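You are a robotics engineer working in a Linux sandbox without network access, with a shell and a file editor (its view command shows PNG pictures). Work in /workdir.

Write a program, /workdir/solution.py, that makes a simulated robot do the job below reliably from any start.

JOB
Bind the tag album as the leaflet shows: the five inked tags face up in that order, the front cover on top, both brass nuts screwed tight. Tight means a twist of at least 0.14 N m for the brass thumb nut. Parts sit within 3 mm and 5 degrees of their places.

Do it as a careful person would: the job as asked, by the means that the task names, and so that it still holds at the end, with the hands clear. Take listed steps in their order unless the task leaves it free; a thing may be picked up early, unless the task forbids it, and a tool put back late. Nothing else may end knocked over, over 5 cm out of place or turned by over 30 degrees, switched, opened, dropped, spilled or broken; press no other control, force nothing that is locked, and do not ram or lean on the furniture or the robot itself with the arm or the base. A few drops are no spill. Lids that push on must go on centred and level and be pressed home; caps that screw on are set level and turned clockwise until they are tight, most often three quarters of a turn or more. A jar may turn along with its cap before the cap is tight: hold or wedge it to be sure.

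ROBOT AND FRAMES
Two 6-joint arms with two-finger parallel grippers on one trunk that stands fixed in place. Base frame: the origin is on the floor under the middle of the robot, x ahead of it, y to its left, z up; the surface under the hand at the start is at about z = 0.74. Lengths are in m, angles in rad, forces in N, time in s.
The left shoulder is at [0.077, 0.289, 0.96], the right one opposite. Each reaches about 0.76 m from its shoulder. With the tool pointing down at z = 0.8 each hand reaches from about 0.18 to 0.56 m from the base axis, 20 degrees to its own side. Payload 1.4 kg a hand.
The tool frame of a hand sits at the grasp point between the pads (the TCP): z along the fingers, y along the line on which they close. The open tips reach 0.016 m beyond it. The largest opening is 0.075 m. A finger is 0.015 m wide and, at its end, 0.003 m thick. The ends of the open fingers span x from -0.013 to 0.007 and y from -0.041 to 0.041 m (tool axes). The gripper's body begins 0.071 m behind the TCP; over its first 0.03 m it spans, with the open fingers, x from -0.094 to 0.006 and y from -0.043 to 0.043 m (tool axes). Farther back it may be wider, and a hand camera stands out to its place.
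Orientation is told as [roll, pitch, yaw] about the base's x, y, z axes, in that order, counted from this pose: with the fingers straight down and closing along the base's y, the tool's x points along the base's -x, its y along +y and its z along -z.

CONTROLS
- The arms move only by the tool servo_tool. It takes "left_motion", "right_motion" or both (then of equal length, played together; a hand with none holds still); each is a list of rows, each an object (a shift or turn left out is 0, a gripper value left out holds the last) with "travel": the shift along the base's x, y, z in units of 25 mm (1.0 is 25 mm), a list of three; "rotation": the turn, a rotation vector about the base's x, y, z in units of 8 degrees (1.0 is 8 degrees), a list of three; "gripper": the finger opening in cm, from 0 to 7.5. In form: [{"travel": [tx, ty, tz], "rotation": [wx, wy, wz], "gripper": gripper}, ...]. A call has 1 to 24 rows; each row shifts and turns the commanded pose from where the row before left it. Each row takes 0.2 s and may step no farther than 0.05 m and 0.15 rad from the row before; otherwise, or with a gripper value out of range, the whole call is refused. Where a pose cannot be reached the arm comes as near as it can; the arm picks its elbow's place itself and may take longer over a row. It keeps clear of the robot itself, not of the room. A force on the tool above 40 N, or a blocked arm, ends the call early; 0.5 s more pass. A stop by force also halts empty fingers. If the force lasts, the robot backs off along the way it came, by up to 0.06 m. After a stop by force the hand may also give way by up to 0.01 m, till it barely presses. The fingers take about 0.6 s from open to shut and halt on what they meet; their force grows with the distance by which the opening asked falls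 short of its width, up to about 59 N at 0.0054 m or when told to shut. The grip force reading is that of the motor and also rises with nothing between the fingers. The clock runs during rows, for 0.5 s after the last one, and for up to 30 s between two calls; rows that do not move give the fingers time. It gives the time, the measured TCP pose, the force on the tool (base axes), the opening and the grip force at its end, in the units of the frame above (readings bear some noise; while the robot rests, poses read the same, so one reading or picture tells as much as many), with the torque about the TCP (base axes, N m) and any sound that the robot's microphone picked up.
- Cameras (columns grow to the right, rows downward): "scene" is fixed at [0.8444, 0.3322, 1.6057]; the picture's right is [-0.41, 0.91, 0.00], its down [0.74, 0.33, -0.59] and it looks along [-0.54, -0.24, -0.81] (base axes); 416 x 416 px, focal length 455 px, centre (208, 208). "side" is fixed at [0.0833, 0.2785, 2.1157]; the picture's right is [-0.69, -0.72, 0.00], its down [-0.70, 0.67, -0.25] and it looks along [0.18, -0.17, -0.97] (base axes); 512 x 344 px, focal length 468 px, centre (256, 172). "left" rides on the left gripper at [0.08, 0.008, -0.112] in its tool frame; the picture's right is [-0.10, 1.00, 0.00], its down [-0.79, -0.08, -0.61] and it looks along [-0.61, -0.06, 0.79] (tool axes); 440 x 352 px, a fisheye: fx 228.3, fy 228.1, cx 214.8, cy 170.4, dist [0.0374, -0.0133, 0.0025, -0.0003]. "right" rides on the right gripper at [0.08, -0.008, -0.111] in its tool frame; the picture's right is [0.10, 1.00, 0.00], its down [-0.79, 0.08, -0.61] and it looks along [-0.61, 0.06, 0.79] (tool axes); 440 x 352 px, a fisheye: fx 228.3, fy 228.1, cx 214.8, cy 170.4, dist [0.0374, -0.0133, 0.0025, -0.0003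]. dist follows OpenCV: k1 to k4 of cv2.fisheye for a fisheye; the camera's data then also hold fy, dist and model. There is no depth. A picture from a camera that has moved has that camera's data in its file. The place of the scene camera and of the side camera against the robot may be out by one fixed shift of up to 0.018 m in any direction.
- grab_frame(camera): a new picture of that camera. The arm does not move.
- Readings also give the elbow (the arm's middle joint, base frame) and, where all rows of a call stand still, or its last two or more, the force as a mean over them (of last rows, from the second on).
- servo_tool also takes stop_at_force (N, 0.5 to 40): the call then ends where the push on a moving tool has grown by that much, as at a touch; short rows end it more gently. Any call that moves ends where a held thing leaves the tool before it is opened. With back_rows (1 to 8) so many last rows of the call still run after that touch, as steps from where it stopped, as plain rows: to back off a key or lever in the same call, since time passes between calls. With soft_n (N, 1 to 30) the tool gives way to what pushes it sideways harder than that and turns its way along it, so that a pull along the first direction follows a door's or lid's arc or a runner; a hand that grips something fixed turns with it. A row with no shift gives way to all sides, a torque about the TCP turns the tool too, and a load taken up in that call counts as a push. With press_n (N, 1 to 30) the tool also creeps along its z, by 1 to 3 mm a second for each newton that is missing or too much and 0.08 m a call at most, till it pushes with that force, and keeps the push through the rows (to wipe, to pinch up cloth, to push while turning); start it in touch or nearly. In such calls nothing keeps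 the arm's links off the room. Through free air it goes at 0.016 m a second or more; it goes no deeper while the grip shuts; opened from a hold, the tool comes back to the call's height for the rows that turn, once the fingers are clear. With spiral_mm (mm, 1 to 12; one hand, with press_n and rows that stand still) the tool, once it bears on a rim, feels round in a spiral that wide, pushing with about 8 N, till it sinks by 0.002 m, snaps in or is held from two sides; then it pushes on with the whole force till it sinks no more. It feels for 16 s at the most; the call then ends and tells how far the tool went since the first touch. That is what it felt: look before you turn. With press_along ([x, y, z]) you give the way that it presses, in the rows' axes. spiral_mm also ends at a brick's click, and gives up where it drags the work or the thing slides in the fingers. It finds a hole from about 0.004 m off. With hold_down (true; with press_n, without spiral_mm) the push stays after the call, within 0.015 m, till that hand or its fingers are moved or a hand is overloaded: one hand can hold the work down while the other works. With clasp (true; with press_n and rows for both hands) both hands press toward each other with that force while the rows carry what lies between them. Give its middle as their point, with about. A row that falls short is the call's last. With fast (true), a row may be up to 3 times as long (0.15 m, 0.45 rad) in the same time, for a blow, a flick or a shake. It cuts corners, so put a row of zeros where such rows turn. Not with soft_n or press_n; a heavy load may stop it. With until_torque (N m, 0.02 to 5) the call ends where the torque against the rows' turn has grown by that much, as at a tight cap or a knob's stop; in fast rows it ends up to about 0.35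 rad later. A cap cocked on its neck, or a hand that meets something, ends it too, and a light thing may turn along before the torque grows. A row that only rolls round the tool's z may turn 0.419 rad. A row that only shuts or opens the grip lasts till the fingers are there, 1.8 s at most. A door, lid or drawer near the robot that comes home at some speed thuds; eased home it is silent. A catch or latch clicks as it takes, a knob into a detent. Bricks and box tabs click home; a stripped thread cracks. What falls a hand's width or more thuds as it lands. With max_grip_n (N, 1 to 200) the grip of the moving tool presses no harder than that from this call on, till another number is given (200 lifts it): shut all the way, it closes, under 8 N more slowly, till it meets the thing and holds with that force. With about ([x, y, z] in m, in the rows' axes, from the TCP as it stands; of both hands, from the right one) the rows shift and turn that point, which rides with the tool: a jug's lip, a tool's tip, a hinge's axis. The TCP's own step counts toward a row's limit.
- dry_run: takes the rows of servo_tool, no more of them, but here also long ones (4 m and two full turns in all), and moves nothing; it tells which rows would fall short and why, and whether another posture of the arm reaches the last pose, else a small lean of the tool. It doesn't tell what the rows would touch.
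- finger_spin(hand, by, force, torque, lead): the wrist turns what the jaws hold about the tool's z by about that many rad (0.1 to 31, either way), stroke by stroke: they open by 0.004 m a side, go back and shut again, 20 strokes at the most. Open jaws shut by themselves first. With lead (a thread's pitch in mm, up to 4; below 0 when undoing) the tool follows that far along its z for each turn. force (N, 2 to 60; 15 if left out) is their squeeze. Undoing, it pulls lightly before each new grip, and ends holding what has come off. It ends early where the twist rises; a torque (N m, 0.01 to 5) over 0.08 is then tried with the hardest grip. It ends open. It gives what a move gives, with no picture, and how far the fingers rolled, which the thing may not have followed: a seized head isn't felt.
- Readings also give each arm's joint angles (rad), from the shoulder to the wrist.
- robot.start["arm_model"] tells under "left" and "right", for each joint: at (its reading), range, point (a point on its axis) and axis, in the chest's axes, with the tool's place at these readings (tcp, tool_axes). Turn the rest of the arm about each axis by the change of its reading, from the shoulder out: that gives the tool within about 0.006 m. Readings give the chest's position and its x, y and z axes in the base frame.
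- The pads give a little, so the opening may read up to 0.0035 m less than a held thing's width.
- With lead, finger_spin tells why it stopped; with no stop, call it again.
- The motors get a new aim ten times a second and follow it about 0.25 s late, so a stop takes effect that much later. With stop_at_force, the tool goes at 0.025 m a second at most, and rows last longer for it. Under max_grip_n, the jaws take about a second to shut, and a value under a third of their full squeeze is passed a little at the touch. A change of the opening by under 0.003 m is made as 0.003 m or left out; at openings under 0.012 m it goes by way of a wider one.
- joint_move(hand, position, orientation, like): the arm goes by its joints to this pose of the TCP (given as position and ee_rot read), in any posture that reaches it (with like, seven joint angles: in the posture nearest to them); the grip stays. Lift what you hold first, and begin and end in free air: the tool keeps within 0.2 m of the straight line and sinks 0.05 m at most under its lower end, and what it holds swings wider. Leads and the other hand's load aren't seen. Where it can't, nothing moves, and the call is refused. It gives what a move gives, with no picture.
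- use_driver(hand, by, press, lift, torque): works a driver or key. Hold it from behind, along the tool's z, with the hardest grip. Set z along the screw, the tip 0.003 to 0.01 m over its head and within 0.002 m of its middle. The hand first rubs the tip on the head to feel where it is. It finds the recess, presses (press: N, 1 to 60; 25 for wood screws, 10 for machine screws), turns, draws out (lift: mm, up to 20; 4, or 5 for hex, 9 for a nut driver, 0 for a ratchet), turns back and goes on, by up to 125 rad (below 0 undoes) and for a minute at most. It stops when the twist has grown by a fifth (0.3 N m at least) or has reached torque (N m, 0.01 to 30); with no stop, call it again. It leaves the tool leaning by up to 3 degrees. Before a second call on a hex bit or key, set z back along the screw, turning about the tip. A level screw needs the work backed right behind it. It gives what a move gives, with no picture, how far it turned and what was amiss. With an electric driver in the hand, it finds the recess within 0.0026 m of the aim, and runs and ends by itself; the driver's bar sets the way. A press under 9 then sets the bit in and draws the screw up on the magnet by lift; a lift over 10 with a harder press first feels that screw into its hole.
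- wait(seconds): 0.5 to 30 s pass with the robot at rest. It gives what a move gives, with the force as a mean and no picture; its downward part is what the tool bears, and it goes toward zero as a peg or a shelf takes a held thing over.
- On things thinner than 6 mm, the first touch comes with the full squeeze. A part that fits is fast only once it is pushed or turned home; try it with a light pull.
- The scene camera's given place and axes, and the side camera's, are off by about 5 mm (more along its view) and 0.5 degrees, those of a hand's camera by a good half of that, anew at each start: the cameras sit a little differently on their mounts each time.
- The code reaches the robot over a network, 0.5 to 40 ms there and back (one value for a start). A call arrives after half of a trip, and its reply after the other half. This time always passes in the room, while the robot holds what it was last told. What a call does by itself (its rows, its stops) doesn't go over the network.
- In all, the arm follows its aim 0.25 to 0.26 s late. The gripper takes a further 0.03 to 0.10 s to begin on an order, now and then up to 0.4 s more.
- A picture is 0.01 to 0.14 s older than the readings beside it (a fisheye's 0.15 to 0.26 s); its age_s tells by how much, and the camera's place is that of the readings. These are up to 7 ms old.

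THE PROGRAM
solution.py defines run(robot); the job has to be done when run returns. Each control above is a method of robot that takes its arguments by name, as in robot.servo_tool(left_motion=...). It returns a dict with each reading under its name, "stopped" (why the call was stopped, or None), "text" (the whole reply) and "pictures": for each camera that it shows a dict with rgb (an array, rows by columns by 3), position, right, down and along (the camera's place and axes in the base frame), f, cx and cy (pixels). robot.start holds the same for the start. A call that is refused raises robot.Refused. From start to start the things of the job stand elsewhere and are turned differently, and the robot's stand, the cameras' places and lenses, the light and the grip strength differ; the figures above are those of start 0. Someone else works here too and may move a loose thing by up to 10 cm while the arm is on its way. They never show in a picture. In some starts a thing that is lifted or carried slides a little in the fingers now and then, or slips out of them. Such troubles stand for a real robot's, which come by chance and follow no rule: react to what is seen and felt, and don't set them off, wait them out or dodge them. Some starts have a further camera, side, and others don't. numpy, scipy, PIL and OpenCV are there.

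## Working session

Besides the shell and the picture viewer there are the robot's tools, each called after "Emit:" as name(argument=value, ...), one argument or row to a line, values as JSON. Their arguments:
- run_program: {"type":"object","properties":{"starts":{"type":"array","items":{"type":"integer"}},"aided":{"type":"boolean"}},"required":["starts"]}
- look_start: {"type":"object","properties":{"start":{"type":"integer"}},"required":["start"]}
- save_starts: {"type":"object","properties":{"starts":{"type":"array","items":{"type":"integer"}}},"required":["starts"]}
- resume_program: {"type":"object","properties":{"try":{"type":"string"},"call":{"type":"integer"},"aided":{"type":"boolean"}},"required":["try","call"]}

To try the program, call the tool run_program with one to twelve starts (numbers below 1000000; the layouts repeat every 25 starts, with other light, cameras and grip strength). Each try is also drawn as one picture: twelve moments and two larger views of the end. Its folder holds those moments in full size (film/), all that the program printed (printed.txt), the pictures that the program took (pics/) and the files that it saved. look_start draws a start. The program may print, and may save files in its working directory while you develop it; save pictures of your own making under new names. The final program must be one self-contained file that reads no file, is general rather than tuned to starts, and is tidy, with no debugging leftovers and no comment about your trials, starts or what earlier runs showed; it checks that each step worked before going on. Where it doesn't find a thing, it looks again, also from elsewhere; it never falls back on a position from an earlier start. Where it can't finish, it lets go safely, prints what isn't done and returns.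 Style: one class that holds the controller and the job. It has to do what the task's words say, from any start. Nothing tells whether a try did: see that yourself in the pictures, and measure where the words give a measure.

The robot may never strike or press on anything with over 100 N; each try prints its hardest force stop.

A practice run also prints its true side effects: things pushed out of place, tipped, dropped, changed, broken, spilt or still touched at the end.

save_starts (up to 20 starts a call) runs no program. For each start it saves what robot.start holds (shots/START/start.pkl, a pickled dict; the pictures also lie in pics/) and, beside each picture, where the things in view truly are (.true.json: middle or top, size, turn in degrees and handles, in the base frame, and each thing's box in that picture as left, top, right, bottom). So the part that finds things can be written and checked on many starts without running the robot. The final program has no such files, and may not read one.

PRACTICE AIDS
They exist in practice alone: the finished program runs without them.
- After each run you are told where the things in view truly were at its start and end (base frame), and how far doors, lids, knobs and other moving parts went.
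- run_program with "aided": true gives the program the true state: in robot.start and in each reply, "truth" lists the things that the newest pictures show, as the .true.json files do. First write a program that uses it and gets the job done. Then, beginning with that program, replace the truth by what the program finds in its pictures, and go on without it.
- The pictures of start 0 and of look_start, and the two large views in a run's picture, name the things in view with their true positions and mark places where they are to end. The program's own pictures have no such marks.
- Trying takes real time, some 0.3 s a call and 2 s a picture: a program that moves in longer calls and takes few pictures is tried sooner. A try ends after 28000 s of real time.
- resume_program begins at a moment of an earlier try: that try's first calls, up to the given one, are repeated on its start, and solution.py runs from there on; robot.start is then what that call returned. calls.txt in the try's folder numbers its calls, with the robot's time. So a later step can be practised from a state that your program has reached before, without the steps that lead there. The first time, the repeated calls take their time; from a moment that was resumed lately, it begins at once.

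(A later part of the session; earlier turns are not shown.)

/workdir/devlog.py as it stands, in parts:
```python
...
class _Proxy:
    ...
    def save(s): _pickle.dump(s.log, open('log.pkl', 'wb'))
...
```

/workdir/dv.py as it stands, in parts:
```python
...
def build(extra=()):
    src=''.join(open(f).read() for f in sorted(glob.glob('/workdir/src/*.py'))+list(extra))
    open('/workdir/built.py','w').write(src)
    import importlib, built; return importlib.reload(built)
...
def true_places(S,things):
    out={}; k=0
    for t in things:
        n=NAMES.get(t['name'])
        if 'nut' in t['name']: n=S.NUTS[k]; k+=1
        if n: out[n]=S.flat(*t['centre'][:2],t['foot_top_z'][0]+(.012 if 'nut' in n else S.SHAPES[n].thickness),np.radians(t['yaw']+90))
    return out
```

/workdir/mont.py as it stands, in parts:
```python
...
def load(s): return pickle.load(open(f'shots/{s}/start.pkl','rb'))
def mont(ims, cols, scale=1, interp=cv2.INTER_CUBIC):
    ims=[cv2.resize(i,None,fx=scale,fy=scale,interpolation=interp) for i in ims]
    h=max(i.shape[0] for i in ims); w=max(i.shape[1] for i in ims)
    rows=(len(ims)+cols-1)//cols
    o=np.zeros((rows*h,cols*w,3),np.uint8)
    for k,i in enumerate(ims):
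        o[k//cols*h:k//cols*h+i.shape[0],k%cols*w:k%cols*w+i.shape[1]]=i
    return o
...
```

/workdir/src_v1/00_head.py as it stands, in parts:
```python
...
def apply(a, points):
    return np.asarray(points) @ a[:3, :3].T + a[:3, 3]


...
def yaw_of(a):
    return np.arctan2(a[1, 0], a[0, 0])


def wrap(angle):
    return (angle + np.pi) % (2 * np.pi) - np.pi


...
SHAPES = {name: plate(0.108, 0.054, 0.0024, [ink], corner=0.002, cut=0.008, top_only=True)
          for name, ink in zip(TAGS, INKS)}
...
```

```bash
cd /workdir; cat src/20_see.py src/40_job.py
```

```text
    # ------------------------------------------------------------------ pictures

    @staticmethod
    def camera_pose(picture):
        axes = np.transpose([picture["right"], picture["down"], picture["along"]])
        return pose(picture["position"], turn(rotvec(axes)))

    def make_view(self, hand, picture):
        return SimpleNamespace(hand=hand, image=picture["rgb"].astype(np.float32), dist=picture["dist"],
                               focal=np.array([picture["f"], picture["fy"]]),
                               centre=np.array([picture["cx"], picture["cy"]]),
                               opening=self.reading[hand + "_width"], support={})

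    def pixels(self, view, points):
        """Pixels of points given in the tool frame."""
        p = apply(inv(self.arms[view.hand].mount), points)
        radius = np.maximum(np.hypot(p[..., 0], p[..., 1]), 1e-12)
        angle = np.arctan2(radius, p[..., 2])
        bent = angle * np.polyval([*view.dist[::-1], 1.0], angle ** 2)
        return p[..., :2] * (bent / radius)[..., None] * view.focal + view.centre

    @staticmethod
    def sample(view, pixels):
        at = pixels.reshape(-1, pixels.shape[-2], 2).astype(np.float32)
        return cv2.remap(view.image, at, None, cv2.INTER_LINEAR).reshape(*pixels.shape[:-1], 3)

    def in_tool(self, view, name):
        return inv(self.tool(view.hand)) @ self.place(name)

    def shadow(self, view, corners):
        """Outline in the picture of the convex body with these corners (tool frame)."""
        points = np.asarray(corners)
        blends = np.linspace(0, 0.5, 3)[:, None, None, None]
        pixels = self.pixels(view, points[:, None] * blends + points[None] * (1 - blends)).reshape(-1, 2)
        return cv2.convexHull(pixels.astype(np.float32))[:, 0]

    def part_shadow(self, view, name):
        shape = SHAPES[name]
        outline = shape.outline[::max(1, len(shape.outline) // 12)]
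        corners = [(x, y, z) for x, y in outline for z in (0, -shape.thickness)]
        return self.shadow(view, apply(self.in_tool(view, name), corners))

    def gripper_shadows(self, view):
        finger = np.array([[0.007, 0, 0.016], [0.007, 0.003, 0.016], [0.002, 0, 0.016], [0.007, 0, -0.07],
                           [0.007, 0.026, -0.052], [0.007, 0.027, -0.068], [-0.07, 0, -0.07], [-0.07, 0.02, -0.07]])
        fingers = [(finger + [0, view.opening / 2, 0]) * [1, side, 1] for side in (-1, 1)]
        body = [(x, y, z) for x in (0.007, -0.09) for y in (-0.056, 0.056) for z in (-0.063, -0.2)]
        return [self.shadow(view, corners) for corners in fingers + [body]]

    def clearance(self, view, pixels, shadows):
        """How many pixels each one lies from the picture's rim and from the given outlines."""
        height, width = view.image.shape[:2]
        middle = pixels - [width / 2, height / 2]
        clear = np.minimum(([width / 2, height / 2] - np.abs(middle)).min(-1), 245 - np.linalg.norm(middle, axis=-1))
        for outline in shadows:
            sides = np.roll(outline, -1, 0) - outline
            normals = sides[:, ::-1] * [1, -1] / np.maximum(np.linalg.norm(sides, axis=1), 1e-6)[:, None]
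            clear = np.minimum(clear, (pixels @ normals.T - (outline * normals).sum(1)).max(-1))
        return clear

    def shadows_over(self, view, name):
        """Outlines of everything that can hide the part."""
        if not hasattr(view, "gripper"):
            view.gripper = self.gripper_shadows(view)
        level = self.place(name)[2, 3] + 0.0005
        above = [other for other in self.places if other not in BOARDS and self.place(other)[2, 3] > level
                 and self.in_tool(view, other)[2, 3] > -0.05]
        return view.gripper + [self.part_shadow(view, other) for other in above]

    # ------------------------------------------------------------------ tracking by edges

    def doubt(self, name, sigmas, keep=False):
        """Sets how unsure a pose is along and about its own axes; with keep, adds to that."""
        slot = SLOTS[name]
        if not keep:
            self.spread[slot, :] = self.spread[:, slot] = 0
        self.spread[slot, slot] += np.diag(np.square(sigmas))

    def lay(self, name, place, sigma, height_sigma=0.0):
        """Notes a part as lying flat at a place known to about sigma."""
        self.holder.pop(name, None)
        self.places[name] = flat(*place[:3, 3], yaw_of(place))
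        self.doubt(name, [sigma, sigma, height_sigma, 0, 0, min(sigma / 0.04, 0.12)])

    def marks(self, view, name, shadows):
        """The visible marks of a part's outline and how their pixels follow the unknown poses."""
        shape, frame = SHAPES[name], self.in_tool(view, name)
        eye = apply(inv(frame), self.arms[view.hand].mount[:3, 3])
        xy, out, size, side = np.hsplit(shape.marks, [2, 4, 5])
        facing = ((eye[:2] - xy) * out).sum(1) > 0
        local = np.c_[xy, -shape.thickness * (facing & (not shape.top_only))]
        along = np.c_[-out[:, 1], out[:, 0], np.zeros(len(xy))] * size
        strip = self.pixels(view, apply(frame, local[:, None] + along[:, None] * np.linspace(-0.42, 0.42, 7)[:, None]))
        points, pixel = apply(frame, local), strip[:, 3]
        run = strip[:, -1] - strip[:, 0]
        length = np.maximum(np.linalg.norm(run, axis=1), 1e-9)
        normal = run[:, ::-1] * [-1, 1] / length[:, None]
        slope = ((self.pixels(view, points[:, None] + 1e-5 * np.eye(3)) - pixel[:, None]) * normal[:, None]).sum(2) / 1e-5
        jacobian = np.zeros((len(xy), len(self.spread)))
        own = slope @ frame[:3, :3]
        jacobian[:, SLOTS[name]] = np.c_[own, np.cross(local, own)]
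        if self.holder.get(name) != view.hand:
            jacobian[:, SLOTS[view.hand]] = -np.c_[slope, np.cross(points, slope)] @ self.own_jacobian(view.hand)
        clear = self.clearance(view, strip[:, ::3], shadows).min(1)
        keep = (clear > 3) & (length > 0.8) & (np.linalg.norm(points, axis=1) < 0.5)
        return SimpleNamespace(strip=strip[keep], normal=normal[keep], jacobian=jacobian[keep], clear=clear[keep],
                               side=side[keep, 0].astype(int), local=local[keep])

    def find_edges(self, view, name, marks, reach):
        """Offset along the normal, and strength, of the best edge within reach of each mark."""
        steps = np.arange(-np.ceil(reach.max()) - 3, np.ceil(reach.max()) + 3.1, 0.5)
        lines = marks.strip[:, :, None] + marks.normal[:, None, None] * steps[:, None]
        profile = self.sample(view, lines).mean(1) @ SHAPES[name].colours.T
        fall = (-2 * gaussian_filter1d(profile, 1.6, axis=1, order=1, mode="nearest")).max(2)
        peak = (fall[:, 1:-1] >= fall[:, :-2]) & (fall[:, 1:-1] >= fall[:, 2:])
        distance = np.abs(steps[1:-1]) / reach[:, None]
        merit = np.where(peak & (distance <= 1), fall[:, 1:-1] * (1 - 0.4 * distance ** 2), 0)
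        rows, best = np.arange(len(fall)), merit.argmax(1) + 1
        before, strength, after = (fall[rows, best + i] for i in (-1, 0, 1))
        offset = steps[best] + 0.25 * (after - before) / np.maximum(2 * strength - before - after, 1e-6)
        return offset, np.where(merit.max(1) > 0, strength, 0)

    def correct(self, step):
        for name, slot in SLOTS.items():
            if name in HANDS:
                self.arms[name].offset = self.arms[name].offset + step[slot]
            elif name in self.places:
                self.places[name] = self.places[name] @ pose(step[slot][:3], turn(step[slot][3:]))

    def fit(self, view, names):
        """One update of the arm's error and the parts' places from their edges in a picture."""
        prior, total, posterior = self.spread, np.zeros(len(self.spread)), self.spread
        for round_ in range(7):
            if round_ in (0, 2, 4):
                shadows = {name: self.shadows_over(view, name) for name in names}
            view.edges = {}
            for name in names:
                marks = self.marks(view, name, shadows[name])
                if len(marks.side):
                    sigma = np.sqrt(np.einsum("ij,ij->i", marks.jacobian @ prior, marks.jacobian))
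                    reach = np.clip(np.minimum(2.5 * sigma, 16) * 0.55 ** round_, 2.2, None)
                    marks.reach = np.minimum(reach, np.maximum(marks.clear - 2, 2.2))
                    marks.offset, strength = self.find_edges(view, name, marks, marks.reach)
                    marks.trust = np.clip((strength - 1.5) / 4, 0, 1)
                    marks.variance = 0.2 ** 2 + 0.12 ** 2 * np.bincount(marks.side)[marks.side]
                    view.edges[name] = marks
            if not view.edges:
                break
            jacobian, offset, reach, trust, variance = (
                np.concatenate([getattr(marks, key) for marks in view.edges.values()])
                for key in ("jacobian", "offset", "reach", "trust", "variance"))
            step = np.zeros(len(prior))
            for tightness in (0.8, 0.5, 0.3, 0.25):
                weight = trust / variance / (1 + ((offset - jacobian @ step) / (tightness * reach)) ** 2) ** 2
                weight *= (2.2 / reach) ** 2
                posterior = np.linalg.solve(np.eye(len(prior)) + prior @ (jacobian.T * weight) @ jacobian, prior)
                step = posterior @ jacobian.T @ (weight * (offset + jacobian @ total)) - total
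            total += step
            self.correct(step)
        self.spread = (posterior + posterior.T) / 2
        for name, marks in view.edges.items():
            marks.good = (marks.trust > 0.3) & (np.abs(marks.offset) < 0.9)
            view.support[name] = (marks.good.mean(), len(marks.good))

    def look(self, hand):
        view = self.make_view(hand, self.robot.grab_frame(camera=hand)["pictures"][hand])
        self.fit(view, [name for name in self.places if self.holder.get(name, hand) == hand])
        return view

    def calibrate(self, hand, views):
        """Corrects the camera's place on the hand so that the fingertips appear where they are."""
        image = np.sort([view.image.mean(2) for view in views], axis=0)[len(views) // 2]
        image = cv2.resize(image, None, fx=4, fy=4, interpolation=cv2.INTER_CUBIC)
        tips = np.array([[0.007, side * (views[0].opening / 2 + 0.0016), 0.0148] for side in (-1, 1)])
        seen = []
        for x, y in ((self.pixels(views[0], tips) + 0.5) * 4).astype(int):
            patch = image[y - 60:y + 60, x - 60:x + 60]
            dark = patch < (np.percentile(patch, 5) + np.median(patch[:60])) / 2
            labels = cv2.connectedComponents(dark.astype(np.uint8))[1]
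            rows, columns = np.nonzero(labels == np.bincount(labels[-1], dark[-1]).argmax())
            end = rows < rows.min() + 6
            seen.append(np.array([columns[end].mean() + 0.5 + x - 60, rows.min() + y - 60]) / 4 - 0.5)
        found = least_squares(lambda shift: (self.pixels(views[0], tips + shift) - seen).ravel(), np.zeros(3))
        if np.abs(found.fun).max() > 1.0 or np.linalg.norm(found.x) > 0.009:
            return False
        self.arms[hand].mount[:3, 3] -= found.x
        return True

    # ------------------------------------------------------------------ taking and placing

    def settle(self, hand, goal, weights, tries=8):
        """Looks and corrects until the weighted miss from the (possibly changing) goal is under one."""
        for attempt in range(tries + 1):
            self.look(hand)
            miss = np.linalg.norm(weights @ gap(self.tool(hand), goal()))
            self.say("settle", attempt, round(miss, 2), gap(self.tool(hand), goal()) * 1000)
            if miss < 1 + 0.05 * attempt:
                return True
            if attempt < tries:
                self.nudge(hand, goal(), weights)
        return False

    @staticmethod
    def tolerances(frame, *sizes):
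        """Weights for misses along and about the axes of a frame."""
        return np.kron(np.eye(2), frame[:3, :3].T) / np.array(sizes)[:, None]

    def hold(self, hand, name, sigmas):
        self.places[name] = inv(self.tool(hand)) @ self.places[name]
        self.holder[name] = hand
        self.doubt(name, sigmas)

    def take_leaf(self, hand, name, lean):
        shape = SHAPES[name]
        grip = grip_pose(np.array([0, 0, -shape.thickness - 0.004]), 0, lean)
        for height in (0.06, 0.02):
            self.move(hand, raised(self.places[name] @ grip, height), grip=0.072)
            self.look(hand)
        self.move(hand, self.places[name] @ grip, pace=0.03)
        self.settle(hand, lambda: self.places[name] @ grip,
                    self.tolerances(self.places[name], 0.005, 0.002, 0.0015, 0.025, 0.035, 0.04))
        width = self.set_grip(hand, 0.0, force=8)
        self.say("width", width, self.reading[hand + "_gripper_force"])
        self.hold(hand, name, [0.002, 0.002, 0.001, 0.02, 0.02, 0.04])
        self.look(hand)
        self.move(hand, raised(self.tool(hand), 0.05), pace=0.05)
        self.doubt(name, [0.001, 0.001, 0.001, 0.02, 0.03, 0.02], keep=True)
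        self.look(hand)

    def over_posts(self, name, height):
        """Tool pose that holds the leaf's underside this high above the back's face."""
        return raised(self.places["album back"], height + SHAPES[name].thickness) @ inv(self.places[name])

    def thread_leaf(self, hand, name, stack):
        arm = self.arms[hand]
        for height in (0.05, 0.018):
            self.move(hand, self.over_posts(name, POST_HEIGHT + height))
            self.look(hand)
        jacobian = self.forward(hand, arm.angles + arm.offset)[1]
        shoulder = jacobian[:, 1] / jacobian[2, 1]  # how the tool moves while the shoulder alone lifts it

        def hover():
            return shifted(self.over_posts(name, POST_HEIGHT), shoulder * 0.005)

        rows = []
        for hole in apply(self.places["album back"], np.c_[POSTS, [POST_HEIGHT] * 2]):
            motion = np.c_[np.eye(3), np.cross(np.eye(3), hole - hover()[:3, 3]).T]
            slope = motion @ shoulder
            rows += [*(motion[:2] - np.outer(slope[:2] / slope[2], motion[2])) / 0.0009, motion[2] / 0.005]
        weights = np.vstack([rows, np.eye(6)[3:5] / 0.05])
        self.move(hand, hover(), pace=0.03)
        self.settle(hand, hover, weights, tries=14)
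        for attempt in range(6):
            depth = self.tool(hand)[2, 3] - self.over_posts(name, POST_HEIGHT - 0.005)[2, 3]
            self.say("depth", depth, gap(self.tool(hand), self.over_posts(name, POST_HEIGHT)) * 1000)
            if depth < 0.001:
                break
            self.drive(hand, arm.angles - np.eye(6)[1] * (depth + 0.001 * attempt) / jacobian[2, 1], pace=0.01)
            self.doubt(name, [0.0003, 0.0003, 0.0005, 0.02, 0.02, 0.005], keep=True)
            self.doubt("album back", [0.0005, 0.0005, 0, 0, 0, 0.01], keep=True)
            self.look(hand)
        self.set_grip(hand, 0.07)
        self.lay(name, raised(self.places["album back"], stack + SHAPES[name].thickness), 0.001)
        self.look(hand)
        self.move(hand, raised(self.tool(hand), 0.05), pace=0.05)
        self.look(hand)
```

```bash
cd /workdir; cat devlog.py mk.py vw.py dv.py mont.py; cat exp17.py
```

```text
import pickle as _pickle
class _Proxy:
    def __init__(s, robot):
        s._r = robot; s.start = robot.start; s.Refused = robot.Refused; s.log = [('start', {}, robot.start, None)]; s.tag = None
    def __getattr__(s, name):
        f = getattr(s._r, name)
        def call(**k):
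            r = f(**k); s.log.append((name, k, r, s.tag))
            if r.get('stopped') or 'reach' in r['text']: print('   !', len(s.log) - 1, name, r.get('stopped'), [l for l in r['text'].split('\n') if 'reach' in l])
            return r
        return call
    def save(s): _pickle.dump(s.log, open('log.pkl', 'wb'))
np.set_printoptions(precision=1, suppress=True, linewidth=200)
_NAMES={'album back':'album back','album front cover':'front cover','album tag board':'tag board','album cover board':'cover board',**{c+' album tag':c+' tag' for c in('blue','green','yellow','orange','pink')}}
def true_places(things):
    out={}; k=0
    for t in things:
        n=_NAMES.get(t['name'])
        if 'nut' in t['name']: n=NUTS[k]; k+=1
        if n: out[n]=flat(*t['centre'][:2],t['foot_top_z'][0]+(.012 if 'nut' in n else SHAPES[n].thickness),np.radians(t['yaw']+90))
    return out
class Dev(AlbumBinder):
    n=0
    def say(s,*a): print('  ',len(s.robot.log)-1,*a)
    def look(s,hand,*a,**k):
        v=AlbumBinder.look(s,hand,*a,**k); s.snap(v); return v
    def snap(s,v):
        s.robot.log[-1]=s.robot.log[-1][:3]+(dict(places=dict(s.places),holder=dict(s.holder),spread=s.spread.copy(),support=dict(v.support),opening=v.opening,hand=v.hand,
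            arms={h:dict(angles=a.angles.copy(),offset=a.offset.copy(),mount=a.mount.copy(),lag=a.lag.copy(),command=a.command.copy()) for h,a in s.arms.items()},
            edges={n:(m.strip[:,[1,-2]].astype(np.float32),m.good) for n,m in getattr(v,'edges',{}).items()}),)
def resume(p,blob):
    import base64,zlib
    st,m,reading=_pickle.loads(zlib.decompress(base64.b64decode(blob)))
    p.start=st; p.log[0]=('start',{},st,None); b=Dev(p); b.reading=reading
    b.places=dict(m['places']); b.holder=dict(m['holder']); b.spread=m['spread'].copy()
    for h,d in m['arms'].items(): b.arms[h].__dict__.update(d)
    b.__dict__.update(m.get('extra',{}))
    return b
"""mk.py exp.py [run call]: builds solution.py for a practice run, optionally with the state at a grab_frame call embedded"""
import sys,glob,pickle,zlib,base64,numpy as np
from dv import *
src=''.join(open(f).read() for f in sorted(glob.glob('src/*.py'))+['devlog.py'])
if len(sys.argv)>2:
    S=build(); L=pickle.load(open(glob.glob(f'runs/{sys.argv[2]}*/log.pkl')[0],'rb')); i=int(sys.argv[3]); m=dict(L[i][3]); m.pop('edges')
    st=dict(L[0][2]); st['pictures']={k:{a:b for a,b in p.items() if a!='rgb'} for k,p in st['pictures'].items()}
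    for h in S.HANDS:
        if 'command' not in m['arms'][h]:
            C=S.AlbumBinder(types.SimpleNamespace(start=L[0][2])).arms[h].command
            for n,k,r,_ in L[1:i+1]:
                for row in k.get(h+'_motion',[]): C=S.shifted(C,np.r_[np.array(row['travel'])*.025,np.array(row['rotation'])*np.radians(8)])
            m['arms'][h]['command']=C
    reading=[r for n,k,r,_ in L[:i+1] if 'left_position' in r][-1]; reading={k:v for k,v in reading.items() if k!='pictures'}
    src+='BLOB=%r\n'%base64.b64encode(zlib.compress(pickle.dumps((st,m,reading))))
open('solution.py','w').write(src+open(sys.argv[1]).read())
import sys; from dv import *
def restore(S,L,i):
    b=S.AlbumBinder(types.SimpleNamespace(start=L[0][2])); m=L[i][3]
    b.reading=[r for n,k,r,_ in L[:i+1] if 'left_position' in r][-1]
    b.places=dict(m['places']); b.holder=dict(m['holder']); b.spread=m['spread'].copy()
    for h,d in m['arms'].items(): b.arms[h].__dict__.update({k:v.copy() for k,v in d.items()})
    v=b.make_view(m['hand'],L[i][2]['pictures'][m['hand']]); return b,v,m
def show(S,L,i,scale=2,box=(60,0,380,250),raw=False,gamma=.75):
    b,v,m=restore(S,L,i)
    im=cv2.resize((255*(v.image/255.)**gamma).astype(np.uint8),None,fx=scale,fy=scale,interpolation=cv2.INTER_CUBIC)
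    P=lambda u:tuple(int(round(x)) for x in np.clip(((np.asarray(u)+.5)*scale-.5)*8,-1e6,1e6))
    if not raw:
        for n,(st,good) in m['edges'].items():
            for s,g in zip(st,good): cv2.line(im,P(s[0]),P(s[1]),(0,255,255) if g else (255,0,0),1,cv2.LINE_AA,3)
        if 'album back' in b.places:
            for p in S.POSTS: cv2.circle(im,P(b.pixels(v,S.apply(b.in_tool(v,'album back'),[*p,S.POST_HEIGHT]))),10,(255,255,255),-1,cv2.LINE_AA,3)
        for n in b.holder:
            for p in (S.POSTS if n in S.LEAVES else [(0,0)]): cv2.circle(im,P(b.pixels(v,S.apply(b.in_tool(v,n),[*p,0]))),20,(0,255,0),1,cv2.LINE_AA,3)
    x0,y0,x1,y1=[int(t*scale) for t in box]; im=im[y0:y1,x0:x1].copy(); cv2.putText(im,str(i),(4,18),0,.6,(255,255,0),2); return im
if __name__=='__main__':
    import argparse; A=argparse.ArgumentParser(); A.add_argument('run'); A.add_argument('calls'); A.add_argument('-s',type=float,default=1.6); A.add_argument('-c',type=int,default=3); A.add_argument('-b',default='60,0,380,250'); A.add_argument('-r',action='store_true'); A.add_argument('-v',action='store_true'); a=A.parse_args()
    S=build(); L=pickle.load(open(glob.glob(f'runs/{a.run}*/log.pkl')[0],'rb')); idx=[]
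    for t in a.calls.split(','):
        lo,hi=(t.split('-')*2)[:2]; idx+=[i for i in range(int(lo),min(int(hi)+1,len(L))) if L[i][0]=='grab_frame' and isinstance(L[i][3],dict)]
    if a.v:
        for i in idx: print(i,{k:(round(x[0],2),x[1]) for k,x in L[i][3]['support'].items()})
    save('v/a.png',mont([show(S,L,i,a.s,[int(x) for x in a.b.split(',')],a.r) for i in idx],a.c))
import numpy as np, cv2, glob, pickle, types, json, sys
from mont import *
np.set_printoptions(precision=2,suppress=True,linewidth=220)
def build(extra=()):
    src=''.join(open(f).read() for f in sorted(glob.glob('/workdir/src/*.py'))+list(extra))
    open('/workdir/built.py','w').write(src)
    import importlib, built; return importlib.reload(built)
def draw(S,b,view,scale=2.5,shadows=True,rows=260):
    im=cv2.resize((255*(view.image/255.)**.8).astype(np.uint8),None,fx=scale,fy=scale,interpolation=cv2.INTER_CUBIC)
    P=lambda u:tuple(int(round(v)) for v in ((np.asarray(u)+.5)*scale-.5)*8)
    if shadows:
        for o in getattr(view,'gripper',[]): cv2.polylines(im,[np.array([P(u) for u in o])],True,(0,160,255),1,cv2.LINE_AA,3)
    for n,m in getattr(view,'edges',{}).items():
        for s,g in zip(m.strip,m.good): cv2.line(im,P(s[1]),P(s[-2]),(0,255,255) if g else (255,0,0),1,cv2.LINE_AA,3)
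    if 'album back' in b.places:
        for p in S.POSTS: cv2.circle(im,P(b.pixels(view,S.apply(b.in_tool(view,'album back'),[*p,S.POST_HEIGHT]))),12,(255,255,255),-1,cv2.LINE_AA,3)
    for n in b.holder:
        for p in (S.POSTS if n in S.LEAVES else [(0,0)]): cv2.circle(im,P(b.pixels(view,S.apply(b.in_tool(view,n),[*p,0]))),24,(0,255,0),1,cv2.LINE_AA,3)
    return im[:int(rows*scale)]
NAMES={'album back':'album back','album front cover':'front cover','album tag board':'tag board','album cover board':'cover board',**{c+' album tag':c+' tag' for c in('blue','green','yellow','orange','pink')}}
def true_places(S,things):
    out={}; k=0
    for t in things:
        n=NAMES.get(t['name'])
        if 'nut' in t['name']: n=S.NUTS[k]; k+=1
        if n: out[n]=S.flat(*t['centre'][:2],t['foot_top_z'][0]+(.012 if 'nut' in n else S.SHAPES[n].thickness),np.radians(t['yaw']+90))
    return out
import sys, cv2, numpy as np, pickle
def load(s): return pickle.load(open(f'shots/{s}/start.pkl','rb'))
def mont(ims, cols, scale=1, interp=cv2.INTER_CUBIC):
    ims=[cv2.resize(i,None,fx=scale,fy=scale,interpolation=interp) for i in ims]
    h=max(i.shape[0] for i in ims); w=max(i.shape[1] for i in ims)
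    rows=(len(ims)+cols-1)//cols
    o=np.zeros((rows*h,cols*w,3),np.uint8)
    for k,i in enumerate(ims):
        o[k//cols*h:k//cols*h+i.shape[0],k%cols*w:k%cols*w+i.shape[1]]=i
    return o
def save(n,im): cv2.imwrite(n,im[...,::-1])

def sight_pose(b,hand,point,distance):
    arm=b.arms[hand]; x,y=np.array(point[:2])-arm.points[0,:2]
    sight=arm.mount[:3,3]+distance*np.array([-np.sin(.35),0,np.cos(.35)])
    for lean in (.1,.2,.3,.4,.5,.6):
        axes=tool_axes(np.arctan2(y,x),lean); goal=pose(point-axes@sight,axes)
        if b.solve(hand,goal) is not None: return goal
def run(robot):
    p=_Proxy(robot); b=Dev(p)
    try:
        def park(h,sg): b.move(h,pose((.24,.45*sg,.93),tool_axes(.6*sg,.1)),.14)
        park('right',-1)
        for h,sg in (('left',1),('right',-1)):
            for x,y in ((.42,.33),(.42,.18),(.40,.02),(.53,.05),(.55,.22),(.53,.36)):
                g=sight_pose(b,h,np.array([x,y*sg,TABLE]),.3)
                if g is None: print('no pose',x,y); continue
                b.move(h,g,.14); b.look(h)
            park(h,sg)
    finally: p.save()
```

View /workdir/start0/pics/000_scene.png

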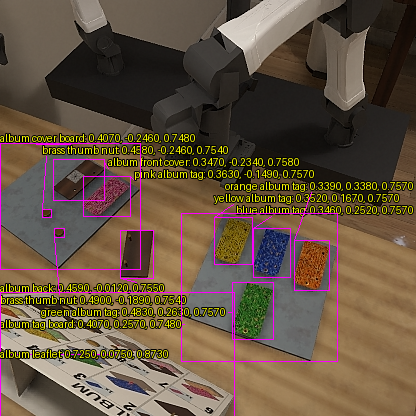

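```bash
cd /workdir; python - <<'E'
from dv import *
L=pickle.load(open('runs/021_start1/log.pkl','rb'))
ims=[r['pictures'][k['camera']]['rgb'] for n,k,r,_ in L if n=='grab_frame']
save('v/a.png',mont(ims,4,0.9))
print(L[0][2].keys()); print(L[0][2]['truth'][0]); print([t['name'] for t in L[0][2]['truth']])
print({k:(v if k!='rgb' else v.shape) for k,v in L[0][2]['pictures']['scene'].items()})
E
```

```text
dict_keys(['stopped', 'text', 'time_s', 'left_position', 'left_ee_rot', 'left_wrist_force', 'left_moment', 'left_width', 'left_gripper_force', 'left_joint angles', 'left_elbow', 'right_position', 'right_ee_rot', 'right_wrist_force', 'right_moment', 'right_width', 'right_gripper_force', 'right_joint angles', 'right_elbow', 'chest position', 'chest axes', 'truth', 'pictures', 'arm_model'])
{'name': 'album back', 'centre': [0.489, 0.073, 0.755], 'size': [0.058, 0.114, 0.031], 'yaw': -8.0, 'tilt': 0, 'foot_top_z': [0.74, 0.771]}
['album back', 'blue album tag', 'green album tag', 'yellow album tag', 'orange album tag', 'pink album tag', 'album front cover', 'brass thumb nut', 'brass thumb nut', 'album tag board', 'album cover board']
{'position': array([ 1.  , -0.32,  1.65]), 'right': array([0.6, 0.8, 0. ]), 'down': array([ 0.63, -0.47, -0.62]), 'along': array([-0.5 ,  0.37, -0.78]), 'f': 429.7, 'cx': 208.0, 'cy': 208.0, 'age_s': 0.08, 'rgb': (416, 416, 3)}
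```

View /workdir/v/a.png

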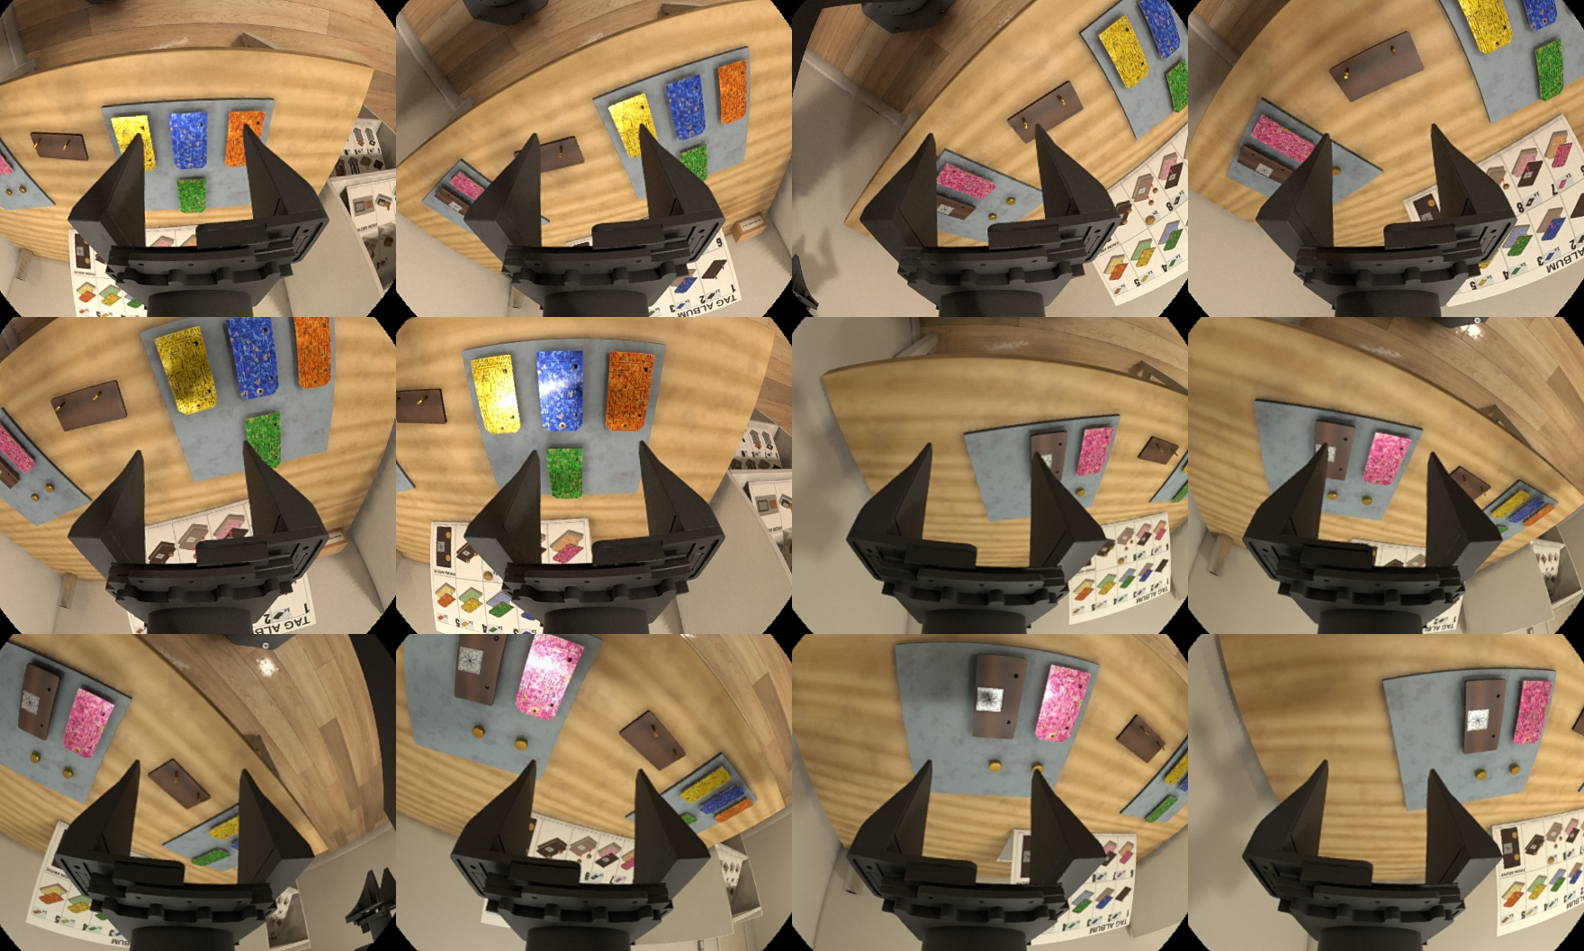

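```bash
cd /workdir; cat exp9.py; echo ------; cat exp16.py; echo -----; sed -n 1,60p exp15.py
```

```text
def run(robot):
    p=_Proxy(robot); b=resume(p,BLOB)
    try:
        n=NUTS[0]; h='right'
        b.move(h,pose((.38,-.06,.85),tool_axes(.6,0))); b.doubt(h,[.01]*6,keep=True); b.look(h); b.look(h)
        b.move('left',pose((.36,.10,.90),tool_axes(-1.3,.8))); b.look('left')
        b.move('left',pose((.37,.0,.86),tool_axes(-1.3,.8))); b.look('left')
        b.move('left',pose((.36,.08,.86),tool_axes(-1.3,.8))); b.look('left')
        print(b.places[n])
        def goal(height):
            post=apply(b.places['album back'],[*POSTS[0],POST_HEIGHT+.012+height])
            axes=tool_axes(.6,0); return pose(post-axes@b.places[n][:3,3],axes)
        b.move(h,goal(.02)); b.look(h); b.look('left')
        b.move(h,goal(.005),pace=.03)
        arm=b.arms[h]; J=b.forward(h,arm.angles+arm.offset)[1]; sh=J[:,1]/J[2,1]
        W=np.vstack([(np.eye(6)[:2]-np.outer(sh[:2],np.eye(6)[2]))/.0006,np.eye(6)[2]/.004,np.eye(6)[3:5]/.035,np.eye(6)[5]/.2])
        b.settle(h,lambda:shifted(goal(0),sh*.004),W,14); b.look('left')
        for k in range(4):
            b.drive(h,arm.angles-np.eye(6)[1]*(.004+.001*k)/J[2,1],pace=.01); b.look(h); b.look('left')
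            print(gap(b.tool(h),goal(0))*1000,b.reading['right_wrist_force'],[t for t in p.log[-1][2].get('truth',[]) if 'nut' in t['name']])
        for k in range(3):
            r=robot.finger_spin(hand=h,by=3.0,force=20,lead=0.8); p.log.append(('finger_spin',{},r,None)); b.note(r); print(r['text'][-700:]); b.look(h); b.look('left')
            print([t for t in p.log[-1][2].get('truth',[]) if 'nut' in t['name'] or 'back' in t['name']])
    finally: p.save()
------

def run(robot):
    p=_Proxy(robot); b=resume(p,BLOB)
    try:
        n=NUTS[0]; h='right'; arm=b.arms[h]
        def truth():
            T=[r for _,_,r,_ in p.log if 'truth' in r][-1]['truth']
            return min([t for t in T if 'nut' in t['name']],key=lambda t:-t['centre'][1]),[t for t in T if 'back' in t['name']][0],[(t['centre'][:2],t['yaw']) for t in T if 'cover board' in t['name']]
        def tell(tag,look=True):
            r=b.reading; s=''
            if look:
                p.grab_frame(camera=h); N,B,C=truth(); s=(N['centre'][:2],'back',B['yaw'],'rel',(N['yaw']-B['yaw'])%360)
            print(tag,*s,'q5 %.0f'%np.degrees(arm.angles[5]),'F',r['right_wrist_force'],'Mz',r['right_moment'][2],'lag5',round((b.inverse(h,arm.command,arm.angles)-arm.angles)[5]*1000),r['right_width'],'z %.1f'%(1000*apply(b.tool(h),TIP)[2]),[v for k,v in r.items() if 'sound' in k],flush=True)
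            return r['right_width']
        b.say=lambda *a:None
        def at(A,yaw): axes=tool_axes(yaw,0); return pose(A+[0,0,-.0075]-axes@[.002,0,.015],axes)
        def arc(A,y0,y1,press=0):
            b.follow(h,np.array([b.solve(h,at(A,y0+(y1-y0)*s)) for s in b.eased(abs(y1-y0),.12)]),rest=not press,press=press)
        for stroke in range(5):
            p.grab_frame(camera=h); N,B,_=truth(); T=true_places(p.log[-1][2]['truth'])
            b.holder.pop(n,None); b.places.pop(n,None); b.places.pop('album back',None)
            A=np.array([*N['centre'][:2],.775])
            x,y=A[:2]-arm.points[0,:2]; head=np.arctan2(y,x)
            if stroke: arc(A,yaw,head+1.6)
            yaw=head+1.6
            b.lay('front cover',T['front cover'],.0005); b.doubt(h,[.01]*6,keep=True)
            k=len(p.log); ok=b.settle(h,lambda:at(A,yaw),b.tolerances(flat(0,0,0,head+1.6),.0015,.002,.0015,.035,.035,.1),4); print('   settle',ok,len(p.log)-k)
            b.set_grip(h,0,200); tell('grip')
            b.follow(h,np.array([arm.angles]),rest=False,press=16); tell('pressed',False)
            path=np.array([b.solve(h,at(A,yaw-3.1*s)) for s in np.linspace(0,1,24)[1:]])
            steps=np.diff([arm.angles,*path],axis=0)
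            aims=path+np.where(steps>0,arm.lag[1],arm.lag[0])+np.array([-16*b.forward(h,q)[1][2]/STIFFNESS for q in path])
            k=len(p.log); b.send(h,[b.forward(h,q)[0] for q in aims][:23 if stroke<2 else 8],until_torque=.2 if stroke<3 else .3); print(len(p.log)-k,[len(l[1]['right_motion']) for l in p.log[k:]],b.reading['time_s'],b.reading['text'][-200:].split('\n')[-1])
            if b.reading['stopped']: arm.command=b.read_pose(h)
            tell('turned'); yaw=np.arctan2(-b.tool(h)[0,1],b.tool(h)[1,1])
            r=p.wait(seconds=1.0); print('wait',r['right_moment'],r['right_wrist_force'],[l for l in r['text'].split('\n') if 'mean' in l])
            r=p.wait(seconds=1.0); print('wait',r['right_moment'],r['right_wrist_force'])
            r=p.wait(seconds=1.0); print('wait',r['right_moment'],r['right_wrist_force'])
            b.follow(h,np.array([arm.angles])); tell('relaxed'); b.set_grip(h,.045)
            if stroke==3: break
    finally: p.save()
-----

def run(robot):
    p=_Proxy(robot); b=resume(p,BLOB)
    try:
        n=NUTS[0]; h='right'; arm=b.arms[h]
        def truth():
            T=[r for _,_,r,_ in p.log if 'truth' in r][-1]['truth']
            return min([t for t in T if 'nut' in t['name']],key=lambda t:-t['centre'][1]),[t for t in T if 'back' in t['name']][0],[(t['centre'][:2],t['yaw']) for t in T if 'cover board' in t['name']]
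        def tell(tag,look=True):
            r=b.reading; s=''
            if look:
                p.grab_frame(camera=h); N,B,C=truth(); s=(N['centre'][:2],'back',B['yaw'],'rel',(N['yaw']-B['yaw'])%360,C)
            print(tag,*s,'q5 %.0f'%np.degrees(arm.angles[5]),'F',r['right_wrist_force'],'Mz',r['right_moment'][2],'lag5',round((b.inverse(h,arm.command,arm.angles)-arm.angles)[5]*1000),r['right_width'],'z %.1f'%(1000*apply(b.tool(h),TIP)[2]),[v for k,v in r.items() if 'sound' in k],flush=True)
            return r['right_width']
        b.say=lambda *a:None
        def at(A,yaw): axes=tool_axes(yaw,0); return pose(A+[0,0,-.0075]-axes@[.002,0,.015],axes)
        def arc(A,y0,y1,press=0):
            b.follow(h,np.array([b.solve(h,at(A,y0+(y1-y0)*s)) for s in b.eased(abs(y1-y0),.12)]),rest=not press,press=press)
        for stroke in range(5):
            p.grab_frame(camera=h); N,B,_=truth(); T=true_places(p.log[-1][2]['truth'])
            b.holder.pop(n,None); b.places.pop(n,None); b.places.pop('album back',None)
            A=np.array([*N['centre'][:2],.775])
            x,y=A[:2]-arm.points[0,:2]; head=np.arctan2(y,x)
            if stroke: arc(A,yaw,head+1.6)
            yaw=head+1.6
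            b.lay('front cover',T['front cover'],.0005); b.doubt(h,[.01]*6,keep=True)
            k=len(p.log); ok=b.settle(h,lambda:at(A,yaw),b.tolerances(flat(0,0,0,head+1.6),.0015,.002,.0015,.035,.035,.1),4); print('   settle',ok,len(p.log)-k)
            b.set_grip(h,0,200); tell('grip')
            if stroke==0:
                A=np.array([.385,-.145,.775]); yaw=2.0
                b.follow(h,np.array([arm.angles+(b.solve(h,at(A,yaw))-arm.angles)*s for s in np.linspace(0,1,14)[1:]]),press=2); tell('dragged'); head=.45
            step=.5 if stroke<1 else .2
            while yaw-step>head-1.5:
                arc(A,yaw,yaw-step,4); yaw-=step
                if tell(f'{stroke}')<.017: return
            b.follow(h,np.array([arm.angles])); tell('relaxed'); b.set_grip(h,.045)
            if stroke==3: break
    finally: p.save()
```

```bash
cd /workdir; python - <<'E'
from dv import *
S=build()
rows=[]
for s in range(25):
    f=glob.glob(f'shots/{s}/pics/*scene*.true.json')+glob.glob(f'shots/{s}/*scene*.true.json')
    T=[]
    for g in glob.glob(f'shots/{s}/**/*.true.json',recursive=True):
        d=json.load(open(g)); d=d if isinstance(d,list) else d.get('things',d)
        for t in d:
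            if not any(u['name']==t['name'] and u['centre']==t['centre'] for u in T): T.append(t)
    P=true_places(S,T)
    o=f'{s:2d} '
    for n in ('album back','tag board','cover board'):
        p=P[n]; o+=f'({p[0,3]:.3f},{p[1,3]:+.3f},{np.degrees(S.wrap(S.yaw_of(p))):+4.0f}) '
    c=np.vstack([S.apply(P[n],np.c_[S.SHAPES[n].outline,np.zeros(4)]) for n in S.BOARDS])
    o+=f'nearx {c[:,0].min():.3f} innerL {c[:4,1].min():+.3f} innerR {c[4:,1].max():+.3f}'
    print(o)
E
```

```text
 0 (0.459,-0.012,-157) (0.407,+0.257,  +4) (0.407,-0.246, -11) nearx 0.255 innerL +0.118 innerR -0.094
 1 (0.489,+0.073, +82) (0.550,+0.315,  +0) (0.569,-0.190, +11) nearx 0.417 innerL +0.185 innerR -0.038
 2 (0.394,+0.023, +44) (0.421,+0.280, -13) (0.409,-0.225,  -7) nearx 0.264 innerL +0.124 innerR -0.080
 3 (0.485,+0.030, -49) (0.412,+0.267,  -2) (0.417,-0.193,  -6) nearx 0.274 innerL +0.133 innerR -0.050
 4 (0.462,-0.103,+179) (0.502,+0.215,  +2) (0.486,-0.336,  +5) nearx 0.345 innerL +0.081 innerR -0.195
 5 (0.394,-0.055, -11) (0.408,+0.202, +11) (0.422,-0.335,  -7) nearx 0.256 innerL +0.050 innerR -0.190
 6 (0.321,+0.014,+158) (0.372,+0.250,  +0) (0.398,-0.274,  +1) nearx 0.242 innerL +0.120 innerR -0.142Traceback (most recent call last):
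  File "<stdin>", line 14, in <module>
KeyError: 'tag board'
```

```bash
cd /workdir; python - <<'E'
from dv import *
S=build()
ALL={}
for s in range(25):
    T=[]
    for g in glob.glob(f'shots/{s}/**/*.true.json',recursive=True)+glob.glob(f'shots/{s+25}/**/*.true.json',recursive=True):
        d=json.load(open(g)); d=d if isinstance(d,list) else d.get('things',d); T+=d
    for g in glob.glob(f'runs/02[12]_start{s}/log.pkl'):
        for n,k,r,_ in pickle.load(open(g,'rb')): T+=r.get('truth',[])
    U=[]
    for t in T:
        if not any(u['name']==t['name'] and np.linalg.norm(np.subtract(u['centre'],t['centre']))<.02 for u in U): U.append(t)
    if sum('nut' in u['name'] for u in U)!=2: print('nuts',s,[u['centre'] for u in U if 'nut' in u['name']]); continue
    P=true_places(S,U); ALL[s]=P
    o=f'{s:2d} '
    for n in ('album back','tag board','cover board'):
        p=P[n]; o+=f'({p[0,3]:.3f},{p[1,3]:+.3f},{np.degrees(S.wrap(S.yaw_of(p))):+4.0f}) '
    c=np.vstack([S.apply(P[n],np.c_[S.SHAPES[n].outline,np.zeros(4)]) for n in S.BOARDS])
    o+=f'nearx {c[:,0].min():.3f} innerL {c[:4,1].min():+.3f} innerR {c[4:,1].max():+.3f} n{len(P)}'
    print(o)
pickle.dump(ALL,open('layouts.pkl','wb'))
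E
```

```text
 0 (0.459,-0.012,-157) (0.407,+0.257,  +4) (0.407,-0.246, -11) nearx 0.255 innerL +0.118 innerR -0.094 n11
 1 (0.489,+0.073, +82) (0.550,+0.315,  +0) (0.569,-0.190, +11) nearx 0.417 innerL +0.185 innerR -0.038 n11
 2 (0.394,+0.023, +44) (0.421,+0.280, -13) (0.409,-0.225,  -7) nearx 0.264 innerL +0.124 innerR -0.080 n11
 3 (0.485,+0.030, -49) (0.412,+0.267,  -2) (0.417,-0.193,  -6) nearx 0.274 innerL +0.133 innerR -0.050 n11
 4 (0.462,-0.103,+179) (0.502,+0.215,  +2) (0.486,-0.336,  +5) nearx 0.345 innerL +0.081 innerR -0.195 n11
 5 (0.394,-0.055, -11) (0.408,+0.202, +11) (0.422,-0.335,  -7) nearx 0.256 innerL +0.050 innerR -0.190 n11
 6 (0.321,+0.014,+158) (0.372,+0.250,  +0) (0.398,-0.274,  +1) nearx 0.242 innerL +0.120 innerR -0.142 n11
 7 (0.495,-0.047,-164) (0.571,+0.212,  +1) (0.588,-0.330,  +3) nearx 0.439 innerL +0.080 innerR -0.193 n11
 8 (0.411,+0.060,+170) (0.407,+0.263,  +4) (0.436,-0.248,  +1) nearx 0.268 innerL +0.124 innerR -0.116 n11
 9 (0.548,+0.065,-148) (0.519,+0.315,  +4) (0.500,-0.215, -18) nearx 0.336 innerL +0.176 innerR -0.051 n11
10 (0.338,+0.039,+154) (0.411,+0.263,  +4) (0.425,-0.238,  +3) nearx 0.272 innerL +0.124 innerR -0.101 n11
11 (0.465,-0.083,-173) (0.404,+0.146,  +2) (0.404,-0.375,  -4) nearx 0.265 innerL +0.012 innerR -0.236 n11
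12 (0.460,-0.042,+179) (0.403,+0.172,  +4) (0.413,-0.324,  +1) nearx 0.264 innerL +0.033 innerR -0.192 n11
13 (0.465,-0.056,+148) (0.460,+0.183, -17) (0.484,-0.314, -10) nearx 0.298 innerL +0.021 innerR -0.163 n11
14 (0.526,+0.090,-180) (0.538,+0.364,  +5) (0.521,-0.185,  -1) nearx 0.389 innerL +0.223 innerR -0.053 n11
15 (0.412,+0.006, -56) (0.487,+0.251,  +2) (0.455,-0.266, +10) nearx 0.304 innerL +0.117 innerR -0.115 n11
16 (0.314,-0.032, +77) (0.353,+0.232, -26) (0.388,-0.264,  +4) nearx 0.179 innerL +0.058 innerR -0.125 n11
17 (0.434,-0.054, +14) (0.410,+0.236,  -9) (0.400,-0.285,  +0) nearx 0.261 innerL +0.087 innerR -0.155 n11
18 (0.342,-0.051, +47) (0.412,+0.248,  -3) (0.419,-0.286,  -8) nearx 0.272 innerL +0.111 innerR -0.139 n11
19 (0.352,-0.068,+133) (0.407,+0.233, -11) (0.449,-0.284,  +2) nearx 0.255 innerL +0.081 innerR -0.150 n11
20 (0.410,+0.115, -37) (0.392,+0.336,  -3) (0.378,-0.158,  -4) nearx 0.239 innerL +0.199 innerR -0.019 n11
21 (0.390,+0.081,+121) (0.467,+0.316, -13) (0.477,-0.182,  -3) nearx 0.311 innerL +0.160 innerR -0.045 n11
22 (0.520,+0.007,+177) (0.481,+0.265,  +2) (0.464,-0.227,  +5) nearx 0.323 innerL +0.131 innerR -0.086 n11
23 (0.323,-0.036, -90) (0.371,+0.232, -10) (0.360,-0.278,  -6) nearx 0.217 innerL +0.081 innerR -0.135 n11
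24 (0.438,+0.072, +48) (0.510,+0.353,  -1) (0.507,-0.150,  +3) nearx 0.370 innerL +0.221 innerR -0.013 n11
```

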